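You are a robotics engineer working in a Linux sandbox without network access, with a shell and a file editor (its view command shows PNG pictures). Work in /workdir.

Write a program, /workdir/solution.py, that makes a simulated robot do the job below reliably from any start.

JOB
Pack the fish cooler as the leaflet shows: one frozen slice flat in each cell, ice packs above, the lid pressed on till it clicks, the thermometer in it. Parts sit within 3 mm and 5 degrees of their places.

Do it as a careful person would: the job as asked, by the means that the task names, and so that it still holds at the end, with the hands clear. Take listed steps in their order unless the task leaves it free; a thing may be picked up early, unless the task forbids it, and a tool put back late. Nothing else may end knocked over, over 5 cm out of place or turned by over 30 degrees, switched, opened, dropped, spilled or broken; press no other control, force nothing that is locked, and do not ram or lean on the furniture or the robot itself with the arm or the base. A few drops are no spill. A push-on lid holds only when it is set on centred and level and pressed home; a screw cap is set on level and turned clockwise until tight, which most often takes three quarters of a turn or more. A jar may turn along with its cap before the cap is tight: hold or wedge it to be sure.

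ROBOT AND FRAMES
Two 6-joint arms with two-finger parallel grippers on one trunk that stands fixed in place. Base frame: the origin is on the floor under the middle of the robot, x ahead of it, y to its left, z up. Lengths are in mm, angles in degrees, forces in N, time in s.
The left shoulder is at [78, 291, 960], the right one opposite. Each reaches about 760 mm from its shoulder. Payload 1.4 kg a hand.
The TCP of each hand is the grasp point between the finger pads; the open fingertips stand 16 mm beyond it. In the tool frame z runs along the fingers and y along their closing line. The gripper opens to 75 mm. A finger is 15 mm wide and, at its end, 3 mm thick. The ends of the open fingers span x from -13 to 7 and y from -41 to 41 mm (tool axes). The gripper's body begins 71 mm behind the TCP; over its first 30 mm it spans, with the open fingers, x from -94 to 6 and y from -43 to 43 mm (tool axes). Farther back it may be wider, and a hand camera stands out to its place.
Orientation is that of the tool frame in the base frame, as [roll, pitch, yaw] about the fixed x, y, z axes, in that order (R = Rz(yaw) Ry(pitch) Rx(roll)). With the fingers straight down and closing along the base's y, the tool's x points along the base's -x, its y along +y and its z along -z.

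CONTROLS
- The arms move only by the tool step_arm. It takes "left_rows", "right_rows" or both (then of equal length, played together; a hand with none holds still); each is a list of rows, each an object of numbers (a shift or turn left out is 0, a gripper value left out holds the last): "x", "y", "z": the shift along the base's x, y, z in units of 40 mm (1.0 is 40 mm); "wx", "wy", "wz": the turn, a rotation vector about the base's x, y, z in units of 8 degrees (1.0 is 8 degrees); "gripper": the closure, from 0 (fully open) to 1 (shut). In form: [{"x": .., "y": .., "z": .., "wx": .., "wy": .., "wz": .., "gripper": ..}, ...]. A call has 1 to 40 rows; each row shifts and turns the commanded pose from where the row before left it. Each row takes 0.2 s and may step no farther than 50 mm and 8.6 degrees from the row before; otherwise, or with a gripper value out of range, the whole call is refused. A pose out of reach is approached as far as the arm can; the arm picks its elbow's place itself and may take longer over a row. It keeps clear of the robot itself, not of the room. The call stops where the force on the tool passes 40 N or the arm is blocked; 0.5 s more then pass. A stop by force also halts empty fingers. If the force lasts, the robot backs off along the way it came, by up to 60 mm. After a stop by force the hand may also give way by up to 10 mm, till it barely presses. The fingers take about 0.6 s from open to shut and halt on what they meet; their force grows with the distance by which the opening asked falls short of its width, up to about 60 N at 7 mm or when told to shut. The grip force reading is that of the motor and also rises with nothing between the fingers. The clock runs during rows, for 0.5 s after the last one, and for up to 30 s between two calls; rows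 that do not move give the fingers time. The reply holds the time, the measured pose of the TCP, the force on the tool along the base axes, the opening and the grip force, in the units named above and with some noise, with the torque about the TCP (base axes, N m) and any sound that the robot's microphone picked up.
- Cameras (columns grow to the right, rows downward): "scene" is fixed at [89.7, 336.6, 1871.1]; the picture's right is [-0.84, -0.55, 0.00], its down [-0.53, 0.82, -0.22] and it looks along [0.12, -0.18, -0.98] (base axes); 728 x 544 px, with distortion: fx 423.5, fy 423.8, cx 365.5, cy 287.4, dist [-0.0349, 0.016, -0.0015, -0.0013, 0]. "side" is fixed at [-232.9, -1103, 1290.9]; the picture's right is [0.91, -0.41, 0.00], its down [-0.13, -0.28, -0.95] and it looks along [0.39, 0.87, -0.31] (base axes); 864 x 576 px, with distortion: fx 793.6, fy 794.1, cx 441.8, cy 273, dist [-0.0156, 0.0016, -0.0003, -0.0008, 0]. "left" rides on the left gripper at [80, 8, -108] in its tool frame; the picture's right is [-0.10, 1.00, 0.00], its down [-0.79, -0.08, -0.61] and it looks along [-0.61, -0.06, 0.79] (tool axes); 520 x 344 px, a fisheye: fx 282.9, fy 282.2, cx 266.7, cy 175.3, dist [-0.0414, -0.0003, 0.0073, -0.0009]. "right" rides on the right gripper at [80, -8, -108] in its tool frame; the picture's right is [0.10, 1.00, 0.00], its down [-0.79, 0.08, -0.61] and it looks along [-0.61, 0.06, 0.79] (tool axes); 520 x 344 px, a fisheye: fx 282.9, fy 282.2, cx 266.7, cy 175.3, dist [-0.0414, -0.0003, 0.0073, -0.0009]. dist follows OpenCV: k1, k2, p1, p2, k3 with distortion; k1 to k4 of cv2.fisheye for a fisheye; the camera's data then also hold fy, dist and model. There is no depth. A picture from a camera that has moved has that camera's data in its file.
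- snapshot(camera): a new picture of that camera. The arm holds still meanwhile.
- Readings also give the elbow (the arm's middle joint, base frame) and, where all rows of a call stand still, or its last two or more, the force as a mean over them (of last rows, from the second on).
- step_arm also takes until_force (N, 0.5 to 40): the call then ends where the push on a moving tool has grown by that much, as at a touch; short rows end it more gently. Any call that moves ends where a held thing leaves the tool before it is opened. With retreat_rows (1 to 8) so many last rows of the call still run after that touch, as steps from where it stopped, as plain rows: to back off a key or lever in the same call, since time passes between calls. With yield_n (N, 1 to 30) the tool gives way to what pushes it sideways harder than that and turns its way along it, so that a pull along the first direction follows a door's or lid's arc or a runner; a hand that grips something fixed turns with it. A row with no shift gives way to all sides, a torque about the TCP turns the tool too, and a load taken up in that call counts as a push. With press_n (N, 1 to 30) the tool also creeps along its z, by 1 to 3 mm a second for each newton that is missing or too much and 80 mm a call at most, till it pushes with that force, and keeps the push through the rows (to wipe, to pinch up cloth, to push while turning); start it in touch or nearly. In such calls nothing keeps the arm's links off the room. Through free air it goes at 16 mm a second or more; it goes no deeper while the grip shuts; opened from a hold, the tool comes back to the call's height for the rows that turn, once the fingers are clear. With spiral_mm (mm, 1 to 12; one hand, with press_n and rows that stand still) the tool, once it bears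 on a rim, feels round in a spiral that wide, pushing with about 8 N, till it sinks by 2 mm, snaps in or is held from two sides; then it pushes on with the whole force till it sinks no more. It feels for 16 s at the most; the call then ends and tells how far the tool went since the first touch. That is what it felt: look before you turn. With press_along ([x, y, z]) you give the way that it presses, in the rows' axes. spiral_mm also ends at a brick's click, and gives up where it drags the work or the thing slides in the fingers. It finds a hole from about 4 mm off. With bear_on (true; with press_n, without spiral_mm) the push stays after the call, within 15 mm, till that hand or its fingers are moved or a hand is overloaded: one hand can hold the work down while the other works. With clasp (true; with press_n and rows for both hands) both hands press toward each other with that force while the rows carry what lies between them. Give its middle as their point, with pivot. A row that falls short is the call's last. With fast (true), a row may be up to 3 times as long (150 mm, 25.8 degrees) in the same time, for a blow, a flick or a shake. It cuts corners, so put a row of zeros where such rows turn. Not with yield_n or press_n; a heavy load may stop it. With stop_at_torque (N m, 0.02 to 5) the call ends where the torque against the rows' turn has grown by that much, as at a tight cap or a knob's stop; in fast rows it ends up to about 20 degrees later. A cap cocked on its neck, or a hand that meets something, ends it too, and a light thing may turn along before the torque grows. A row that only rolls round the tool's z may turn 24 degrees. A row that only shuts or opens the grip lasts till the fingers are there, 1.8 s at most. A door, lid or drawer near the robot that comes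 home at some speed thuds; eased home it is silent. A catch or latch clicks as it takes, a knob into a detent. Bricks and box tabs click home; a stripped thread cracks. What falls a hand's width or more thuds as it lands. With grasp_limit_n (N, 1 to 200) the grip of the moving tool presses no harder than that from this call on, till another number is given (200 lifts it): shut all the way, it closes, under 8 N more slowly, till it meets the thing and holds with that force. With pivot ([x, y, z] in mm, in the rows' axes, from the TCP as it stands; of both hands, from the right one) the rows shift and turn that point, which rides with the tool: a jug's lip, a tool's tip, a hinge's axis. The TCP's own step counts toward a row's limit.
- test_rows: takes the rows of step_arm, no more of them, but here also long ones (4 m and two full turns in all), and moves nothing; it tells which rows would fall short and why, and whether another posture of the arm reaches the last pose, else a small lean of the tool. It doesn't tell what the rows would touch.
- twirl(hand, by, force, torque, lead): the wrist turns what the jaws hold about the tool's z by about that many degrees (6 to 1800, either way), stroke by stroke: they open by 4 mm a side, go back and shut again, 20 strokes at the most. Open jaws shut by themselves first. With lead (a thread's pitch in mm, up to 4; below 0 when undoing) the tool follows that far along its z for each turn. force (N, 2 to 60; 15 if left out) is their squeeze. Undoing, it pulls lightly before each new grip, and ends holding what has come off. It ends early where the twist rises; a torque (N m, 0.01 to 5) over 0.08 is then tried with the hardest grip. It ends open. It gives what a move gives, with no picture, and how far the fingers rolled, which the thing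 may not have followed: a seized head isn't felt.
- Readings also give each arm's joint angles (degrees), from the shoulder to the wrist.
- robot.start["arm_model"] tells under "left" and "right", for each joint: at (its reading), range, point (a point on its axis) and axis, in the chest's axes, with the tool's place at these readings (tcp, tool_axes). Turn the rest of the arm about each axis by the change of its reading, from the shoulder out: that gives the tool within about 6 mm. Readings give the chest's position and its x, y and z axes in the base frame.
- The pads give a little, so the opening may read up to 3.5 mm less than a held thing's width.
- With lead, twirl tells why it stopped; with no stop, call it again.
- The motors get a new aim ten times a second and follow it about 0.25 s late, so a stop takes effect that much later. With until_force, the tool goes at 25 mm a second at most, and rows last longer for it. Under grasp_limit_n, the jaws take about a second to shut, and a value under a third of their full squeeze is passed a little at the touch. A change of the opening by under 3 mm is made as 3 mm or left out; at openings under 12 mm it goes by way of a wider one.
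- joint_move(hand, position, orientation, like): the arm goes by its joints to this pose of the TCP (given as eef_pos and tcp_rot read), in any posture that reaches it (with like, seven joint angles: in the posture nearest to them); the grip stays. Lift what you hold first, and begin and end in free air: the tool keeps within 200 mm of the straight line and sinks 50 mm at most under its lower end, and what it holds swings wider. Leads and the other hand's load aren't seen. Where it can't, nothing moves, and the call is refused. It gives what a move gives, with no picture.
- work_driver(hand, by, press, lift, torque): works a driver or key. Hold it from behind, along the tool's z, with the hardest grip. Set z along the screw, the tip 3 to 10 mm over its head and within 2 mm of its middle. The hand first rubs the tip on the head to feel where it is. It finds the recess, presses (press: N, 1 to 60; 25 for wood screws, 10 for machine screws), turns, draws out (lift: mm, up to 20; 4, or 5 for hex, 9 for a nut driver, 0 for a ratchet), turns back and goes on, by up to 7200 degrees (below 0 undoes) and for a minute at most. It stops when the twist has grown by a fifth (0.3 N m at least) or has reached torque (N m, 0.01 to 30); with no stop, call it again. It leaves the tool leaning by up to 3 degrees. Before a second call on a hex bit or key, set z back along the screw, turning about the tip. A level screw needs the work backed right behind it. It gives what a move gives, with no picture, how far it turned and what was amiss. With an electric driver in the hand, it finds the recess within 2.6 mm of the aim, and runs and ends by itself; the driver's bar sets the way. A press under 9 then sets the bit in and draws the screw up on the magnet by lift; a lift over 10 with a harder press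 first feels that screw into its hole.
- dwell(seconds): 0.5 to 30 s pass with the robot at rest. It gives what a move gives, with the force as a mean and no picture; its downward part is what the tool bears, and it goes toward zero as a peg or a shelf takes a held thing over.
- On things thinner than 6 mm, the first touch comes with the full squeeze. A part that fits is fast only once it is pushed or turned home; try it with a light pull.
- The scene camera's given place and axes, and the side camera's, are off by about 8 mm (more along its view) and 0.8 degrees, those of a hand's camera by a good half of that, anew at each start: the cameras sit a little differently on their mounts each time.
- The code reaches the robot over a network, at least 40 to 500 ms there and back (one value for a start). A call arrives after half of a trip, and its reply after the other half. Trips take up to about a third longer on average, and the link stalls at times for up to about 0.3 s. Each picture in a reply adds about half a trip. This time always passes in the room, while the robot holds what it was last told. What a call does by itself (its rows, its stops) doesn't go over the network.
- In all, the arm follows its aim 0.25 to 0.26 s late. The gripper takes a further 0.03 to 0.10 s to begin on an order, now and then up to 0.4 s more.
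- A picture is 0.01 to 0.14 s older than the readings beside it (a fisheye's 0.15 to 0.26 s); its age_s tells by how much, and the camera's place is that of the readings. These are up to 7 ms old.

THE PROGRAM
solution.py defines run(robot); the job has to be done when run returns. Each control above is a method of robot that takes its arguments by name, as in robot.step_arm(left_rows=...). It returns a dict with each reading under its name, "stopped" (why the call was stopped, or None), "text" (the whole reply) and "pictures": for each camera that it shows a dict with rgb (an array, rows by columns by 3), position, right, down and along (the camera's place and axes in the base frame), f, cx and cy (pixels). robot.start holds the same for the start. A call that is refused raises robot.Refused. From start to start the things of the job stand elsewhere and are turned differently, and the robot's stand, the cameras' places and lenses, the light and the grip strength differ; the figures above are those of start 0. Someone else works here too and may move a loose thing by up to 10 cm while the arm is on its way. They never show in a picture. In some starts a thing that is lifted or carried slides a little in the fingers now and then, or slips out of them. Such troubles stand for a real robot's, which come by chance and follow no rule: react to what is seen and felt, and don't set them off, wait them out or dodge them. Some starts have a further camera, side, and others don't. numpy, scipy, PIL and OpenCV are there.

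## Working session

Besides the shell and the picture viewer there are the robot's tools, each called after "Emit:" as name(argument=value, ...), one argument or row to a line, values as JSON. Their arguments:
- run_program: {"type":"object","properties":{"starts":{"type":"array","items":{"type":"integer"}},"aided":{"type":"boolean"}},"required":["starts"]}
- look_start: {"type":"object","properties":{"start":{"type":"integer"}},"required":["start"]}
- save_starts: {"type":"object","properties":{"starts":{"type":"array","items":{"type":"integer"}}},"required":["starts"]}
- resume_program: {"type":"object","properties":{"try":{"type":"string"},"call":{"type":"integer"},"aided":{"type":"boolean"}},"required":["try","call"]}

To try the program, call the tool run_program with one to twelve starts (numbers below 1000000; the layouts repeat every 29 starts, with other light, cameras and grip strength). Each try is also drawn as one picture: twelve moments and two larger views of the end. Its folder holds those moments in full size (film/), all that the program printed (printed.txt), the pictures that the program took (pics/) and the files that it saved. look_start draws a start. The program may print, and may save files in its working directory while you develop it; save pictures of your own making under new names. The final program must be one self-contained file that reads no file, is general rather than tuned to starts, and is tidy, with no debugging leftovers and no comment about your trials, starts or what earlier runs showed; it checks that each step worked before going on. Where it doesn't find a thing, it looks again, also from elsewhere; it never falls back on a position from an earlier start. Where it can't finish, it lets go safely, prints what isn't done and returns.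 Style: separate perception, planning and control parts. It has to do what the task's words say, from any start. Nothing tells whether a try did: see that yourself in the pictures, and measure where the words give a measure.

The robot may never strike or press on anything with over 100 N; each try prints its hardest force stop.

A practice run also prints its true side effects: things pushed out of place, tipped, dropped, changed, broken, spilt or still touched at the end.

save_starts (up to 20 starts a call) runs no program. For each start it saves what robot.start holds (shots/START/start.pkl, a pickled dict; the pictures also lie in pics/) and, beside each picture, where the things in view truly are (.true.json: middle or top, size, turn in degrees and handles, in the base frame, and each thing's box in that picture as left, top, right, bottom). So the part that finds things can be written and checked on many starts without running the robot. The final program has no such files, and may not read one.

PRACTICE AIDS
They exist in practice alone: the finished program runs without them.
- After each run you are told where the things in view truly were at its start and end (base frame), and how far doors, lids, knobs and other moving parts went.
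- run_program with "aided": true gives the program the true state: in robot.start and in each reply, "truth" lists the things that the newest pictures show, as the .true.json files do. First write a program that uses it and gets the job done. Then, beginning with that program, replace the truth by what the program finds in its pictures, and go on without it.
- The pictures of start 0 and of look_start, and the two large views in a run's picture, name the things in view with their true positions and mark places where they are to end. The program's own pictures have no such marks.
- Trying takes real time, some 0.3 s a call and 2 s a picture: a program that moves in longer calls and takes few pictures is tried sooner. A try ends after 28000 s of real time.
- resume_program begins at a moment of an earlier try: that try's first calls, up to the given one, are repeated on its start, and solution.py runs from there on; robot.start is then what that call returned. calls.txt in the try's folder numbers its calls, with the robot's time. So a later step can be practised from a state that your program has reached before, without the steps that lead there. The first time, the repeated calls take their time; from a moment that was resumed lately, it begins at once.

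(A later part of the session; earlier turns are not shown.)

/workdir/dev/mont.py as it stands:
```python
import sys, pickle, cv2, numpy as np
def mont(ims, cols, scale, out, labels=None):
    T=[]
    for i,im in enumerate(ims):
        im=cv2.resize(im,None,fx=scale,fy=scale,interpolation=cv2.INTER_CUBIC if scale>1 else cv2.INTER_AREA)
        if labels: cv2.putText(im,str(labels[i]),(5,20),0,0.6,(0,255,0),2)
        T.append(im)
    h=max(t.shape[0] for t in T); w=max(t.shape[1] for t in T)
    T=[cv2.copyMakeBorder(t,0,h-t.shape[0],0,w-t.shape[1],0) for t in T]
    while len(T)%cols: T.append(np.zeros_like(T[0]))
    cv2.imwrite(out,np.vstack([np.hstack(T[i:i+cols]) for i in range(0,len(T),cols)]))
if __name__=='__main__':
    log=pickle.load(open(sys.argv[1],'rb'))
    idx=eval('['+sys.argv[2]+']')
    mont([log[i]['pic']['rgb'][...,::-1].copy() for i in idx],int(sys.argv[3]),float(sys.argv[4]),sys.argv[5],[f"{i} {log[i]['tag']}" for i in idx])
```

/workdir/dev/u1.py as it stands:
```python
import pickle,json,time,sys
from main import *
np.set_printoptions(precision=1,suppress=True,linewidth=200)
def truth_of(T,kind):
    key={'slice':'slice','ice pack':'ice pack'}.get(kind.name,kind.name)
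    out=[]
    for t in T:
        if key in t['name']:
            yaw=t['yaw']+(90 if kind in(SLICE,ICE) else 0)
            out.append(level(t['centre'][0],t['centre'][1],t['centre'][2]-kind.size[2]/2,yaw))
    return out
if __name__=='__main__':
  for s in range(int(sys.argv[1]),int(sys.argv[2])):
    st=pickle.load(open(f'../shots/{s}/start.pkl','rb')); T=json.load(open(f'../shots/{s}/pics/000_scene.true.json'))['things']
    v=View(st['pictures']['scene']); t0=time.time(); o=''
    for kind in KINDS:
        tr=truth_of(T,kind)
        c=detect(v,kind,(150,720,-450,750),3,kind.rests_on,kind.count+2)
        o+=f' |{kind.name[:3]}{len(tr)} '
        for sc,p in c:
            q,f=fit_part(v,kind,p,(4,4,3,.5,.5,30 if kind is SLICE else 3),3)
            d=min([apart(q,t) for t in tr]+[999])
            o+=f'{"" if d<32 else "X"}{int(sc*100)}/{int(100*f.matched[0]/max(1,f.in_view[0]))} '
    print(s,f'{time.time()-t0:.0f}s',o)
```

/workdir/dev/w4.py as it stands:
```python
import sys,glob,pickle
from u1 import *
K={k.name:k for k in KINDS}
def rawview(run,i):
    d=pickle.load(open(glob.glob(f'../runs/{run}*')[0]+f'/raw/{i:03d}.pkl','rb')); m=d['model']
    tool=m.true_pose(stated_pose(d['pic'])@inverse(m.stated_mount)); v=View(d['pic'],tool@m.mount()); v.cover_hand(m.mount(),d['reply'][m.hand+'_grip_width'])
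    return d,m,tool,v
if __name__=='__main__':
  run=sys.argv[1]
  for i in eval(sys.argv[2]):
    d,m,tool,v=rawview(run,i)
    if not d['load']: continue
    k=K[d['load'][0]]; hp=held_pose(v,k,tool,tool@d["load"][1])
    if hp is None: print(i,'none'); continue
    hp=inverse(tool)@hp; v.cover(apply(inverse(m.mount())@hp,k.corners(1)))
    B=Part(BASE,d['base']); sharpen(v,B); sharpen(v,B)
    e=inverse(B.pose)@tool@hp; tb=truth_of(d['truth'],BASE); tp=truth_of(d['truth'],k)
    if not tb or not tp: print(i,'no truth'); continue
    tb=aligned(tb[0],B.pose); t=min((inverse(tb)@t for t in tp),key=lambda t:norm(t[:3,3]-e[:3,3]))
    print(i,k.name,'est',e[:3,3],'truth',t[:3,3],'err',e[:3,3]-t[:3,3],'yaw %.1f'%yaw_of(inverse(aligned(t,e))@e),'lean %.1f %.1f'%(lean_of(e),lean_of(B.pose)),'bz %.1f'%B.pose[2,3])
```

```bash
cd /workdir/runs/015_start1; grep -nE "MOVE|SEAT|SETBACK|CAL" log.txt | cut -c1-200; cd ../015_start5; grep -nE "MOVE|SEAT|SETBACK|CAL" log.txt | cut -c1-200;  cd ../015_start28; grep -nE "MOVE|SEAT|SETBACK|CAL" log.txt | cut -c1-200
```

```text
20:[22/59s] CAL right [ 0.4 -1.2  0.  -0.4  2.5  0.4  0.9  1.3  1.7 -1.2  1.1  2.4  0.   0.2  0.2 -4.7 -9.6 -0.9]
41:[43/110s] CAL left [-0.7 -1.9  0.2 -0.8 -0.   4.9  0.9  0.3  5.5 -4.1  3.4 -2.3  0.2 -0.2 -0.3  1.8 -7.6 -1.4]
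45:[45/114s] MOVE None
47:[45/114s] MOVE long divider left tilt 0 cost 1.1 (333.6 573.5 744.0 y87.8 l0.0) -> (0.0 0.0 12.0 y180.0 l0.0) seat 0
86:[98/176s]   SEAT long divider [0. 0.] [ 0.9 -0.   3.2  0.8 -0.7 -0.3] truth [-1.  -0.1  0.   0. ]
88:[98/176s] MOVE cross divider left tilt 0 cost 0.6 (256.2 619.3 744.0 y89.4 l0.0) -> (-38.5 0.0 12.0 y-90.0 l0.0) seat 0
119:[142/230s]   SEAT cross divider [-38.5   0. ] [ 0.8 -0.3  0.  -0.  -0.   0. ] truth [ 0.7 -0.   0.   0. ]
120:[142/230s] MOVE cross divider left tilt 0 cost 0.6 (296.2 619.0 744.0 y89.5 l0.0) -> (38.5 0.0 12.0 y-90.0 l0.0) seat 1
151:[190/286s]   SEAT cross divider [38.5  0. ] [ 1.1 -0.7 -0.   0.  -0.  -0. ] truth [ 1.5 -0.7  0.   0. ]
153:[190/286s] MOVE slice left tilt 10 cost 0.3 (258.1 5.8 744.0 y84.8 l0.0) -> (-76.7 -37.6 12.0 y-90.0 l0.0) seat 0
186:[229/336s]   SEAT slice [-76.7 -37.6] [ 0.6 -1.1  0.1  0.  -0.   0.1] truth [ 0.7 -1.1  0.  -1. ]
187:[229/336s] MOVE slice left tilt 10 cost 1.1 (331.6 -15.8 744.0 y1.0 l0.0) -> (-76.7 37.6 12.0 y-90.0 l0.0) seat 1
220:[268/386s]   SEAT slice [-76.7  37.6] [ 1.1 -1.2  0.  -0.   0.  -0.7] truth [ 1.3 -1.6  0.  -1. ]
221:[268/386s] MOVE slice left tilt 10 cost 1.2 (338.1 76.2 744.0 y-13.0 l0.0) -> (0.0 -37.6 12.0 y90.0 l0.0) seat 2
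228:[273/393s] SETBACK the slice is not under the hand
230:[274/396s] MOVE slice left tilt 15 cost 1.3 (338.8 74.6 744.6 y-12.6 l0.0) -> (0.0 37.6 12.0 y90.0 l0.0) seat 3
236:[276/398s] SETBACK the slice does not lie as expected
238:[276/398s] MOVE slice left tilt 15 cost 1.4 (325.7 -107.9 744.0 y172.5 l0.0) -> (0.0 -37.6 12.0 y90.0 l0.0) seat 2
271:[314/444s]   SEAT slice [  0.  -37.6] [ 1.5 -1.7 -0.  -0.   0.1 -1.2] truth [ 1.5 -2.   0.  -1. ]
275:[316/445s]   SEAT slice [  0.  -37.6] [ 1.5 -1.8 -0.  -0.   0.1 -0.9] truth [ 1.5 -2.   0.  -1. ]
288:[340/483s]   SEAT slice [  0.  -37.6] [-0.5 -0.1  0.  -0.   0.  -0.5] truth [-0.7 -0.3  0.  -1. ]
289:[340/483s] MOVE slice left tilt 4 cost 1.9 (327.1 -24.4 745.3 y-19.1 l0.1) -> (76.7 -37.6 12.0 y90.0 l0.0) seat 4
322:[378/530s]   SEAT slice [ 76.7 -37.6] [ 0.3  0.8  0.  -0.   0.  -0.7] truth [-0.2  0.7  0.  -1. ]
323:[378/530s] MOVE slice left tilt 0 cost 2.4 (255.4 82.3 744.0 y4.0 l0.0) -> (0.0 37.6 12.0 y-90.0 l0.0) seat 3
356:[410/571s]   SEAT slice [ 0.  37.6] [ 0.2 -2.   0.   0.   0.  -0. ] truth [ 0.2 -2.8  0.  -0. ]
357:[410/571s] MOVE slice left tilt 0 cost 2.7 (242.2 -101.6 744.0 y-1.2 l0.0) -> (76.7 37.6 12.0 y-90.0 l0.0) seat 5
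390:[453/622s]   SEAT slice [76.7 37.6] [ 1.9 -1.4  0.   0.   0.  -0.8] truth [ 2.5 -0.5  0.  -0. ]
394:[455/623s]   SEAT slice [76.7 37.6] [ 1.8 -1.3  0.  -0.   0.  -0.8] truth [ 2.5 -0.5  0.  -0. ]
407:[478/659s]   SEAT slice [76.7 37.6] [-2.1  0.1  0.1 -0.  -0.   0.3] truth [-1.7  1.   0.   1. ]
409:[478/659s] MOVE ice pack left tilt 15 cost 1.1 (468.4 66.4 744.0 y175.6 l0.0) -> (-76.7 0.0 36.0 y90.0 l0.0) seat 0
436:[519/709s] SETBACK the ice pack does not go down into its place
459:[540/733s]   SEAT ice pack [-76.7   0. ] [-0.5 -1.2  0.  -0.   0.   0.3] truth [-0.5 -1.   0.  -0. ]
460:[540/733s] MOVE ice pack left tilt 22 cost 1.7 (462.0 -25.8 744.0 y175.4 l0.0) -> (0.0 0.0 36.0 y90.0 l0.0) seat 1
493:[573/773s]   SEAT ice pack [0. 0.] [-0.5 -1.3  0.3 -0.   0.   0. ] truth [-0.7 -2.1  0.  -1. ]
494:[573/773s] MOVE ice pack left tilt 38 cost 5.3 (455.5 -118.3 744.0 y175.6 l0.0) -> (76.7 0.0 36.0 y90.0 l0.0) seat 2
519:[599/806s] SETBACK the cooler is not under the hand
534:[611/817s] SETBACK the cooler is not under the hand
549:[623/829s] SETBACK the cooler is not under the hand
564:[635/840s] SETBACK the cooler is not under the hand
571:[648/858s] MOVE ice pack left tilt 38 cost 7.3 (453.0 -119.0 747.2 y175.9 l0.4) -> (76.7 0.0 36.0 y90.0 l0.0) seat 2
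590:[667/882s] SETBACK the cooler is not under the hand
20:[22/57s] CAL right [  0.3  -0.9  -0.5   0.1   1.8  -3.4   0.5   1.    1.4  -1.    5.5  -3.2  -0.1   0.4   0.3 -12.5  23.   -1.9]
39:[41/103s] CAL left [-0.6 -2.1 -0.9 -0.4 -0.6  6.1  0.5  2.5  4.3  0.8  2.7  2.5  0.3  0.4  0.1 -5.7 27.1 -3.3]
43:[43/108s] MOVE base left tilt 15 cost 3.1 (583.8 154.9 740.0 y87.2 l0.0) -> (503.8 154.9 740.0 y87.2 l0.0) seat None
58:[66/141s] MOVE long divider left tilt 0 cost 2.5 (468.3 451.9 744.0 y91.4 l0.0) -> (0.0 0.0 12.0 y0.0 l0.0) seat 0
96:[118/203s]   SEAT long divider [0. 0.] [-0.8  0.2  0.  -0.   0.   0.1] truth [-1.  1.  0.  0.]
98:[118/203s] MOVE cross divider left tilt 8 cost 1.5 (430.1 493.3 744.0 y90.7 l0.0) -> (38.5 0.0 12.0 y-90.0 l0.0) seat 1
129:[170/272s]   SEAT cross divider [38.5  0. ] [-0.1 -0.5  0.   0.   0.  -0. ] truth [ 0.4 -0.5  0.   0. ]
130:[170/272s] MOVE cross divider left tilt 16 cost 2.5 (388.5 492.2 744.0 y91.0 l0.0) -> (-38.5 0.0 12.0 y-90.0 l0.0) seat 0
161:[217/332s]   SEAT cross divider [-38.5   0. ] [-1.1 -0.3  0.1 -0.   0.   0. ] truth [-0.3 -0.5  0.   0. ]
163:[217/332s] MOVE slice left tilt 24 cost 1.6 (390.6 -67.1 744.0 y8.3 l0.0) -> (-76.7 -37.6 12.0 y-90.0 l0.0) seat 0
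182:[237/356s] SETBACK the cooler is not under the hand
205:[266/389s]   SEAT slice [-76.7 -37.6] [ 0.8 -1.7 -0.   0.  -0.  -1.6] truth [ 2.  -1.9  0.  -2. ]
206:[266/389s] MOVE slice right tilt 28 cost 2.0 (474.0 -253.0 744.0 y176.9 l0.0) -> (-76.7 37.6 12.0 y90.0 l0.0) seat 1
231:[298/430s] SETBACK the cooler is not under the hand
245:[322/455s] SETBACK the slice is not seen in the fingers
248:[324/458s] SETBACK the slice is not seen in the fingers
251:[326/459s] SETBACK the slice is not seen in the fingers
254:[328/463s] SETBACK the slice is not seen in the fingers
259:[339/476s] MOVE slice right tilt 28 cost 2.0 (390.7 -160.3 744.0 y-6.0 l0.0) -> (-76.7 37.6 12.0 y-90.0 l0.0) seat 1
284:[369/510s] SETBACK the cooler is not under the hand
299:[385/527s] SETBACK the cooler is not under the hand
20:[22/60s] CAL right [ 0.7 -0.7 -0.1  1.7 -0.6  0.8  0.9  1.7  2.4  2.8  1.8  8.1 -0.3 -0.   0.  10.4  7.  -2.5]
41:[43/121s] CAL left [ 0.4 -1.2 -0.9 -0.5 -1.8 -1.9  1.3  2.   6.1  1.6 -0.  -9.6 -0.3  0.7  0.   2.7  7.7 -2.6]
45:[45/126s] MOVE None
47:[45/126s] MOVE long divider left tilt 0 cost 2.0 (270.5 462.1 744.0 y92.7 l0.0) -> (0.0 0.0 12.0 y180.0 l0.0) seat 0
91:[92/200s]   SEAT long divider [0. 0.] [ 0.3 -0.3  0.   0.  -0.   0.1] truth [0.1 1.  0.  0. ]
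93:[92/200s] MOVE cross divider left tilt 0 cost 1.5 (232.7 506.3 744.0 y90.8 l0.0) -> (-38.5 0.0 12.0 y-90.0 l0.0) seat 0
126:[142/278s]   SEAT cross divider [-38.5   0. ] [ 0.6 -0.4  0.  -0.  -0.  -0. ] truth [ 0.7 -0.5  0.   0. ]
127:[142/278s] MOVE cross divider left tilt 0 cost 1.5 (193.5 508.6 744.0 y91.0 l0.0) -> (38.5 0.0 12.0 y-90.0 l0.0) seat 1
159:[189/349s]   SEAT cross divider [38.5  0. ] [ 0.4 -0.4  0.   0.  -0.  -0.2] truth [1.3 0.3 0.  0. ]
161:[189/349s] MOVE slice left tilt 0 cost 1.6 (201.5 -105.0 744.0 y11.3 l0.0) -> (0.0 37.6 12.0 y-90.0 l0.0) seat 3
167:[192/356s] SETBACK the slice is not where it was
171:[198/374s] MOVE slice left tilt 4 cost 1.7 (284.4 -100.0 744.0 y-5.1 l0.0) -> (0.0 37.6 12.0 y-90.0 l0.0) seat 3
204:[242/440s]   SEAT slice [ 0.  37.6] [ 0.2 -1.2 -0.   0.   0.  -0.6] truth [ 1.4 -0.7  0.  -1. ]
205:[242/440s] MOVE slice left tilt -8 cost 2.6 (202.3 -105.4 744.0 y11.7 l0.0) -> (76.7 37.6 12.0 y-90.0 l0.0) seat 5
212:[245/446s] SETBACK the slice is not where it was
216:[251/464s] MOVE slice left tilt 4 cost 3.3 (202.4 -104.7 744.0 y11.2 l0.0) -> (76.7 37.6 12.0 y-90.0 l0.0) seat 5
221:[253/471s] SETBACK the slice is not where it was
225:[259/490s] MOVE slice left tilt 0 cost 1.6 (201.9 -105.0 744.0 y-169.2 l0.0) -> (76.7 37.6 12.0 y90.0 l0.0) seat 5
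230:[261/497s] SETBACK the slice is not where it was
234:[267/516s] MOVE slice left tilt -8 cost 2.6 (202.1 -104.7 744.0 y-168.6 l0.0) -> (76.7 37.6 12.0 y90.0 l0.0) seat 5
241:[269/523s] SETBACK the slice is not where it was
245:[275/541s] MOVE slice left tilt 0 cost 3.6 (201.8 -105.4 744.0 y11.4 l0.0) -> (76.7 37.6 12.0 y-90.0 l0.0) seat 5
250:[277/549s] SETBACK the slice is not where it was
254:[283/568s] MOVE slice left tilt -8 cost 4.6 (201.9 -105.4 744.0 y11.7 l0.0) -> (76.7 37.6 12.0 y-90.0 l0.0) seat 5
261:[285/575s] SETBACK the slice is not where it was
265:[291/593s] MOVE slice left tilt 0 cost 5.6 (202.1 -105.3 744.0 y11.8 l0.0) -> (76.7 37.6 12.0 y-90.0 l0.0) seat 5
270:[293/600s] SETBACK the slice is not where it was
```

```bash
cd /workdir/dev; sed -i 's/    d,m,tool,v=rawview(run,i)$/    try: d,m,tool,v=rawview(run,i)\n    except (AttributeError,FileNotFoundError): continue/' w4.py; python3 w4.py 015_start0 "range(95,110)"; sed -n 409,436p ../runs/015_start1/log.txt | cut -c1-170;  sed -n 494,535p ../runs/015_start1/log.txt | cut -c1-170
```

```text
97 ice pack est [ 37.7  41.2 113.2] truth [ 37.  41. 113.] err [0.7 0.2 0.2] yaw -0.3 lean 1.2 0.5 bz 738.8
98 ice pack est [77.1 -1.9 70.1] truth [77. -1. 71.] err [ 0.1 -0.9 -0.9] yaw 0.0 lean 0.8 0.7 bz 738.5
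99 ice pack est [ 76.6 -11.9  43. ] truth [76.  0. 44.] err [  0.6 -11.9  -1. ] yaw -1.1 lean 1.6 0.7 bz 738.8
106 ice pack est [-45.5  54.5 121.8] truth [-40.2  53.4 119. ] err [-5.3  1.1  2.8] yaw -0.3 lean 1.1 0.8 bz 739.2
107 ice pack est [-78.1   0.9  68.3] truth [-77.9   3.7  70. ] err [-0.2 -2.8 -1.7] yaw 0.2 lean 0.7 0.5 bz 742.5
108 ice pack est [-41.2  39.2 109.5] truth [-39.6  41.4 111. ] err [-1.6 -2.2 -1.5] yaw 0.5 lean 2.5 0.6 bz 742.4
109 ice pack est [-76.9   0.7  68.6] truth [-75.9   3.7  70. ] err [-1.  -3.  -1.4] yaw 1.0 lean 0.3 0.7 bz 742.3
[478/659s] MOVE ice pack left tilt 15 cost 1.1 (468.4 66.4 744.0 y175.6 l0.0) -> (-76.7 0.0 36.0 y90.0 l0.0) seat 0
[479/661s]    grip 72 -> 72.0 0.1
[481/665s] PIC 82 left take_hold
[481/665s]    refit ice pack m76/76/86 s1.2 (467.1 66.0 745.6 y175.8 l0.1) d[ 1.3  0.4  1.6  0.  -0.1  0.2]
[482/667s]    settle 0 [ 0.8  1.2 -1.3 -0.2  0.3 -0. ] lag 6.6 
[483/667s] PIC 83 left take_hold
[483/667s]    refit ice pack m80/80/86 s1.2 (468.5 66.9 745.5 y176.0 l0.2) d[-1.3 -1.  -0.1 -0.  -0.1  0.3]
[484/668s]    settle 1 [ 0.3 -0.4 -0.4 -0.1 -0.   0.2] lag 6.3 
[488/672s]    lower 4 [ 0.4 -0.2 -0.3 -0.1 -0.   0.2] lag 8.2 [-0.3, -0.6, 0.4]
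[488/672s]    settle 0 [ 0.4 -0.2 -0.3 -0.1 -0.   0.2] lag 8.2 
[489/674s]    grip 0 -> 55.8 28.0
[492/682s] PIC 84 left place
[492/682s]    load m64/65/86 s1.0 [-0.2  0.  -1.1 -0.   0.2 -0.1]
[492/682s]    refit base m114/114/182 s1.0 (404.3 281.2 740.3 y172.0 l0.1) d[ 0.8  0.2  0.9  0.2  0.1 -0. ]
[494/684s]    lower 1 [-0.8  0.9 -0.2 -0.  -0.1  0.1] lag 1.8 [4.3, -1.0, -0.7]
[495/685s]    settle 1 [ 0.5 -0.7  1.5  0.2 -0.3  0.1] lag 0.2 
[496/685s] PIC 85 left place
[496/685s]    load m65/65/86 s0.2 [-0.  -0.  -0.  -0.1  0.1  0.1]
[496/685s]    refit base m71/71/182 s0.8 (404.8 281.0 740.5 y172.0 l0.2) d[-0.5  0.1  0.1 -0.1  0.  -0.1]
[499/688s]    settle 3 [ 0.3 -0.6  1.2 -0.3 -0.1  0. ] lag -3.1 
[503/693s]    lower 4 [-1.8  0.1 -0.3 -0.1  0.2 -0. ] lag 13.6 [-1.8, -0.6, 3.8]
[510/700s]    settle 7 [-1.3  0.  -0.3 -0.1  0.3  0. ] lag 15.8 
[511/700s] PIC 86 left place
[511/700s]    load m34/49/86 s2.2 [-6.5 -0.1  1.3  0.  12.4  0.1]
[511/700s]    refit base m82/82/182 s0.8 (404.2 280.6 740.1 y172.0 l0.1) d[ 0.5  0.5 -0.4  0.   0.   0.1]
[515/705s]    settle 4 [-0.1 -0.4  0.4 -0.1 -0.1  0.3] lag 16.7 
[519/709s]    lower 4 [-0.3  0.5 -4.6  0.1  0.3  0.4] lag 31.7 [-3.1, 1.6, 10.2]
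[519/709s] SETBACK the ice pack does not go down into its place
[573/773s] MOVE ice pack left tilt 38 cost 5.3 (455.5 -118.3 744.0 y175.6 l0.0) -> (76.7 0.0 36.0 y90.0 l0.0) seat 2
[574/774s]    grip 72 -> 71.6 0.0
[576/780s] PIC 97 left take_hold
[576/780s]    refit ice pack m72/72/86 s1.9 (453.7 -118.3 746.6 y175.8 l0.3) d[ 1.8  0.2  2.6  0.1 -0.3  0.2]
[578/782s]    settle 1 [ 0.1  0.6 -0.6 -0.   0.2  0.2] lag 5.2 
[579/782s] PIC 98 left take_hold
[579/782s]    refit ice pack m86/86/86 s1.3 (453.0 -119.0 747.2 y175.9 l0.4) d[ 0.7  0.7  0.6  0.  -0.1  0.1]
[580/784s]    settle 1 [-0.3  0.3 -1.1 -0.2 -0.1 -0.2] lag 5.7 
[584/788s]    lower 4 [ 0.9  0.8  1.6  0.3 -0.1  0.1] lag 5.0 [-2.6, 5.3, 1.5]
[585/789s]    settle 1 [ 0.4  0.4  1.2  0.4 -0.1  0.1] lag 4.0 
[586/790s]    grip 0 -> 55.8 27.8
[589/796s] PIC 99 left place
[589/796s]    load m56/62/86 s0.8 [-1.  -0.1  0.1 -0.   0.2  0.3]
[589/796s]    refit base m101/102/182 s0.8 (397.1 281.7 740.0 y171.1 l0.3) d[ 0.1 -0.8  0.6  0.2 -0.   0.2]
[592/800s]    lower 2 [-0.6  0.7  0.1  0.2  0.1 -0.1] lag 2.3 [-1.2, 0.0, -0.6]
[592/800s]    settle 0 [-0.6  0.7  0.1  0.2  0.1 -0.1] lag 2.3 
[593/800s] PIC 100 left place
[593/800s]    load m62/62/86 s0.6 [-0.6 -0.1 -0.3  0.1  0.1  0. ]
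[593/800s]    refit base m69/102/182 s1.5 (398.5 280.5 739.7 y171.2 l0.2) d[-1.6  1.  -0.3 -0.1 -0.   0.1]
[595/802s]    settle 2 [-0.2 -0.7 -0.1  0.1 -0.   0. ] lag 1.2 
[598/806s]    lower 3 [-0.4  0.3  0.4  0.1  0.1 -0.2] lag 2.2 [0.3, 0.2, -0.8]
[598/806s]    settle 0 [-0.4  0.3  0.4  0.1  0.1 -0.2] lag 2.2 
[599/806s] PIC 101 left place
[599/806s]    load m50/62/86 s1.9 [ 0.9  0.   0.5 -0.1 -0.1  0.1]
[599/806s]    refit base m40/88/182 s0.5 NONE
[599/806s] SETBACK the cooler is not under the hand
[601/808s] PIC 102 left place
[601/808s]    load m56/61/86 s0.4 [-0.4  0.1 -0.2  0.   0.1 -0.1]
[601/808s]    refit base m93/93/182 s0.6 (396.9 280.4 740.1 y170.8 l0.2) d[ 1.6  0.3  0.4  0.1 -0.1 -0.4]
[603/810s]    lower 1 [ 1.   0.4 -0.4  0.5 -0.2 -0.1] lag 0.7 [0.8, -0.5, -0.9]
[604/812s]    settle 1 [-0.2 -0.8 -0.7 -0.1  0.2  0.3] lag 1.3 
[605/812s] PIC 103 left place
[605/812s]    load m58/61/86 s0.5 [-0.4 -0.1 -0.3  0.1 -0.  -0.1]
[605/812s]    refit base m73/104/182 s1.3 (395.6 279.9 740.4 y171.1 l0.3) d[1.2 0.7 0.4 0.1 0.1 0.3]
[607/814s]    settle 2 [-0.2 -0.3 -0.1 -0.3  0.  -0. ] lag 1.9 
[610/817s]    lower 3 [-0.2  0.5  0.4 -0.1  0.1  0.2] lag 3.1 [-0.7, 0.1, -0.5]
[610/817s]    settle 0 [-0.2  0.5  0.4 -0.1  0.1  0.2] lag 3.1 
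[611/817s] PIC 104 left place
[611/817s]    load m50/62/86 s1.9 [ 0.8  0.1  0.5 -0.  -0.1  0.1]
[611/817s]    refit base m27/88/182 s0.7 NONE
[611/817s] SETBACK the cooler is not under the hand
[613/820s] PIC 105 left place
```

```bash
cd /workdir/dev; sed -n 163,260p ../runs/015_start5/log.txt | cut -c1-170;  sed -n 161,171p ../runs/015_start28/log.txt | cut -c1-170; sed -n 205,221p ../runs/015_start28/log.txt | cut -c1-170
```

```text
[217/332s] MOVE slice left tilt 24 cost 1.6 (390.6 -67.1 744.0 y8.3 l0.0) -> (-76.7 -37.6 12.0 y-90.0 l0.0) seat 0
[218/333s]    grip 66 -> 66.0 0.1
[220/336s] PIC 39 left take_hold
[220/336s]    refit slice m47/48/48 s1.3 (393.6 -67.7 745.5 y8.8 l0.0) d[ 2.8 -1.   1.5 -0.  -0.   0.6]
[221/337s]    settle 0 [ 1.  -0.5 -2.8 -0.1  0.1  0. ] lag -0.1 
[222/337s] PIC 40 left take_hold
[222/337s]    refit slice m42/48/48 s1.2 (394.7 -68.5 746.0 y9.2 l0.1) d[ 1.  -1.   0.5  0.  -0.   0.4]
[224/340s]    settle 2 [-0.2  0.5 -0.7 -0.1  0.1  0.2] lag 1.6 
[227/343s]    lower 3 [-0.  -1.2  0.6 -0.  -0.1 -0. ] lag 1.4 [-1.2, 2.5, 1.0]
[230/346s]    settle 3 [ 1.7 -2.2  4.2 -0.3 -0.4  0. ] lag -4.6 
[231/348s]    grip 0 -> 49.2 17.7
[234/353s] PIC 41 left place
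[234/353s]    load m19/39/48 s1.4 [-0.9 -0.1 -0.4 -0.  -1.   0.3]
[234/353s]    refit base m157/157/182 s1.5 (503.3 162.3 739.1 y87.4 l0.9) d[ 1.8  0.7 -0.9  0.2  0.4  0.1]
[236/356s]    lower 1 [ 0.6 -0.3  0.8 -0.1  0.2  0.1] lag -2.3 [-8.4, 5.2, -0.8]
[236/356s]    settle 0 [ 0.6 -0.3  0.8 -0.1  0.2  0.1] lag -2.3 
[237/356s] PIC 42 left place
[237/356s]    load m9/38/48 s0.4 [-0.  -0.   0.1 -0.  -0.6  0.2]
[237/356s]    refit base m42/67/182 s2.1 NONE
[237/356s] SETBACK the cooler is not under the hand
[239/359s] PIC 43 left place
[239/359s]    load m17/38/48 s0.9 [-0.1  0.1 -0.   0.   0.2  0. ]
[239/359s]    refit base m138/138/182 s1.1 (503.7 159.4 738.9 y87.1 l0.6) d[-2.9 -0.5 -0.2 -0.2 -0.2 -0.3]
[241/362s]    lower 1 [-0.3 -0.5  1.7  0.  -0.3  0. ] lag -2.5 [3.1, -1.7, 0.1]
[241/362s]    settle 0 [-0.3 -0.5  1.7  0.  -0.3  0. ] lag -2.5 
[242/362s] PIC 44 left place
[242/362s]    load m29/33/48 s0.2 [-0.1 -0.  -0.  -0.   0.3 -0. ]
[242/362s]    refit base m58/66/182 s2.4 (505.9 157.8 739.7 y87.1 l0.5) d[-1.4 -2.2  0.8 -0.  -0.1 -0. ]
[245/366s]    settle 3 [-0.2  0.1 -0.4  0.2  0.2 -0.2] lag -2.0 
[250/372s]    lower 5 [-0.9  0.3  0.3  0.   0.4  0. ] lag 1.2 [0.9, 0.1, 0.2]
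[250/372s]    settle 0 [-0.9  0.3  0.3  0.   0.4  0. ] lag 1.2 
[251/372s] PIC 45 left place
[251/372s]    load m31/34/48 s0.2 [-0.  -0.1  0.  -0.   0.  -0.1]
[251/372s]    refit base m62/63/182 s1.1 (506.9 158.3 740.1 y87.2 l0.4) d[ 0.5 -1.   0.4 -0.  -0.1  0.1]
[257/378s]    settle 6 [ 0.1  0.  -0.2  0.1 -0.1 -0. ] lag -8.5 
[261/382s]    lower 4 [-0.2  0.1  1.3  0.1  0.2 -0. ] lag -2.9 [-1.5, 1.6, 0.5]
[262/383s]    grip 54 -> 51.4 0.0
[263/386s] STATE 263 slice
[264/386s]    grip 75 -> 75.0 0.1
[266/389s] PIC 46 left examine
[266/389s]    refit base m171/171/182 s1.9 (500.1 160.4 739.4 y87.1 l0.5) d[ 1.8  6.9 -0.7  0.1  0.1 -0.1]
[266/389s]    refit slice m47/48/48 s0.8 (533.1 83.8 751.8 y175.5 l0.6) d[ 0.8 -1.7 -0.   0.  -0.  -1.6]
[266/389s]   SEAT slice [-76.7 -37.6] [ 0.8 -1.7 -0.   0.  -0.  -1.6] truth [ 2.  -1.9  0.  -2. ]
[266/389s] MOVE slice right tilt 28 cost 2.0 (474.0 -253.0 744.0 y176.9 l0.0) -> (-76.7 37.6 12.0 y90.0 l0.0) seat 1
[268/394s]    grip 66 -> 66.0 0.1
[270/398s] PIC 47 right take_hold
[270/398s]    refit slice m48/48/48 s0.4 (475.6 -252.5 744.0 y176.6 l0.1) d[-1.6 -0.6  0.   0.   0.1 -0.2]
[272/400s]    settle 1 [-0.5 -0.1 -0.8 -0.   0.2  0. ] lag 2.6 
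[273/400s] PIC 48 right take_hold
[273/400s]    refit slice m48/48/48 s0.8 (476.3 -253.5 744.1 y176.1 l0.1) d[-0.7  1.   0.1 -0.   0.  -0.5]
[275/403s]    settle 2 [-0.4  0.1  1.3 -0.  -0.1 -0. ] lag 1.7 
[277/405s]    lower 2 [-0.4  1.2 -0.1 -0.1  0.   0. ] lag 2.8 [0.1, 0.5, 0.9]
[278/406s]    settle 1 [ 0.1  0.6  0.5  0.3 -0.   0.1] lag 2.3 
[279/408s]    grip 0 -> 49.0 17.6
[282/413s] PIC 49 right place
[282/413s]    load m2/35/48 s0.6 [-0.1  0.1 -0.7 -0.1 -0.1  0.1]
[282/413s]    refit base m155/155/182 s1.7 (499.9 159.9 741.3 y87.2 l0.2) d[-0.6  0.2  1.9 -0.1 -0.4  0.1]
[285/417s]    lower 2 [-1.2 -1.6 -0.5 -0.3  0.2  0.1] lag 2.7 [1.3, 0.3, -0.4]
[286/418s]    settle 1 [ 0.3 -0.5  1.2 -0.   0.  -0. ] lag 1.4 
[287/418s] PIC 50 right place
[287/418s]    load m6/36/48 s0.5 [-0.2  0.  -0.1 -0.   0.1  0.2]
[287/418s]    refit base m129/131/182 s2.9 (498.7 162.4 742.3 y87.2 l0.2) d[ 2.4  1.3  1.  -0.2 -0.3  0. ]
[289/421s]    settle 2 [0.6 0.2 1.3 0.2 0.  0. ] lag -1.2 
[293/426s]    lower 4 [-1.3 -0.5  0.  -0.  -0.   0. ] lag 2.0 [-3.2, -4.0, -1.8]
[297/430s]    settle 4 [-0.4 -0.3  1.3 -0.2  0.2  0.1] lag -3.4 
[298/430s] PIC 51 right place
[298/430s]    load m14/33/48 s0.9 [ 0.9 -0.  -0.9  0.   0.3  0.4]
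[298/430s]    refit base m36/69/182 s1.1 NONE
[298/430s] SETBACK the cooler is not under the hand
[300/432s] PIC 52 right place
[300/432s]    load m1/39/48 s0.3 [-6.6 -0.1 -2.2  0.1 -2.8  0. ]
[300/432s]    refit base m140/140/182 s1.1 (500.9 159.1 741.9 y87.1 l0.1) d[-3.1 -2.4 -0.4  0.1  0.1 -0.1]
[303/436s]    lower 2 [ 0.6  0.7  3.9  0.1 -0.2 -0.1] lag -0.9 [1.6, 0.6, 0.1]
[304/437s]    settle 1 [ 0.2 -0.6  0.7 -0.  -0.2 -0.1] lag -1.0 
[305/437s] PIC 53 right place
[305/437s]    load m11/38/48 s1.1 [ 0.  -0.   0.   0.   0.  -0.1]
[305/437s]    refit base m128/135/182 s2.5 (498.2 161.5 742.0 y87.3 l0.2) d[ 2.3  2.8  0.2  0.  -0.1  0.2]
[309/442s]    settle 4 [-0.5 -0.4 -1.2  0.   0.1 -0.1] lag 0.9 
[315/449s]    lower 6 [-1.8  0.3 -0.4 -0.1  0.4  0.1] lag 9.7 [-4.7, -4.4, 2.0]
[321/455s]    settle 6 [-0.9 -0.3  0.9 -0.2  0.1  0. ] lag 9.2 
[322/455s] PIC 54 right place
[322/455s]    load m12/32/48 s0.9 NONE
[322/455s] SETBACK the slice is not seen in the fingers
[324/458s] PIC 55 right place
[324/458s]    load m6/35/48 s0.3 NONE
[324/458s] SETBACK the slice is not seen in the fingers
[326/459s] PIC 56 right place
[326/459s]    load m5/34/48 s0.2 NONE
[326/459s] SETBACK the slice is not seen in the fingers
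[328/463s] PIC 57 right put_down
[328/463s]    load m10/36/48 s1.0 NONE
[328/463s] SETBACK the slice is not seen in the fingers
[331/466s]    settle 3 [ 0.7  0.2 -1.   0.1 -0.  -0.3] lag 3.3 
[337/472s]    lower 6 [-1.5  0.2 -0.1 -0.1  0.4 -0. ] lag 10.0 [-0.4, 0.4, 3.3]
[338/474s]    grip 61 -> 60.8 0.0
[339/476s] STATE 339 slice
[339/476s] MOVE slice right tilt 28 cost 2.0 (390.7 -160.3 744.0 y-6.0 l0.0) -> (-76.7 37.6 12.0 y-90.0 l0.0) seat 1
[340/476s]    grip 66 -> 65.8 0.0
[189/349s] MOVE slice left tilt 0 cost 1.6 (201.5 -105.0 744.0 y11.3 l0.0) -> (0.0 37.6 12.0 y-90.0 l0.0) seat 3
[190/352s]    grip 66 -> 66.6 0.0
[192/356s] PIC 37 left take_hold
[192/356s]    refit slice m0/48/48 s0.0 NONE
[192/356s]    refit slice m48/48/48 s0.3 (284.1 -100.5 744.3 y-5.5 l0.0) d[ 0.5  0.5  0.3 -0.   0.  -5.5]
[192/356s]    refit slice m21/21/48 s1.3 (290.2 -193.6 743.9 y10.0 l0.0) d[ 2.   3.8 -0.1 -0.   0.  20. ]
[192/356s] SETBACK the slice is not where it was
[192/356s] STATE 192 slice
[195/365s] PIC 38 scene overhead_views
[198/374s] PIC 39 scene overhead_views
[198/374s] MOVE slice left tilt 4 cost 1.7 (284.4 -100.0 744.0 y-5.1 l0.0) -> (0.0 37.6 12.0 y-90.0 l0.0) seat 3
[242/440s] MOVE slice left tilt -8 cost 2.6 (202.3 -105.4 744.0 y11.7 l0.0) -> (76.7 37.6 12.0 y-90.0 l0.0) seat 5
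[243/442s]    grip 66 -> 65.9 0.0
[245/446s] PIC 46 left take_hold
[245/446s]    refit slice m27/48/48 s0.7 NONE
[245/446s]    refit slice m9/48/48 s0.3 NONE
[245/446s]    refit slice m23/24/48 s1.2 (287.9 -193.8 744.0 y9.1 l0.0) d[ 0.9  3.8  0.  -0.   0.  19.1]
[245/446s]    refit slice m27/48/48 s1.4 NONE
[245/446s] SETBACK the slice is not where it was
[245/446s] STATE 245 slice
[248/454s] PIC 47 scene overhead_views
[251/464s] PIC 48 scene overhead_views
[251/464s] MOVE slice left tilt 4 cost 3.3 (202.4 -104.7 744.0 y11.2 l0.0) -> (76.7 37.6 12.0 y-90.0 l0.0) seat 5
[251/464s]    grip 66 -> 65.9 0.0
[253/471s] PIC 49 left take_hold
[253/471s]    refit slice m12/48/48 s0.5 NONE
[253/471s]    refit slice m33/33/48 s0.5 (288.6 -192.9 744.5 y9.0 l0.0) d[ 0.5  1.7  0.5 -0.   0.  -1. ]
[253/471s] SETBACK the slice is not where it was
```

```bash
cd /workdir/dev; cat > ov2.py <<'EOF'
import sys,cv2,glob
from mont import mont
ims=[]
for a in sys.argv[3:]:
    r,idx=a.split(':'); run=sorted(glob.glob('/workdir/runs/'+r))[-1]
    ims+=[cv2.imread(f'{run}/o/{i:03d}.jpg') for i in eval('['+idx+']')]
mont(ims,int(sys.argv[1]),float(sys.argv[2]),'/workdir/v/a.png')
EOF
python3 ov2.py 2 1.0 015_start1:85,86,100,101 015_start28:37,46
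```

```text
(no output)
```

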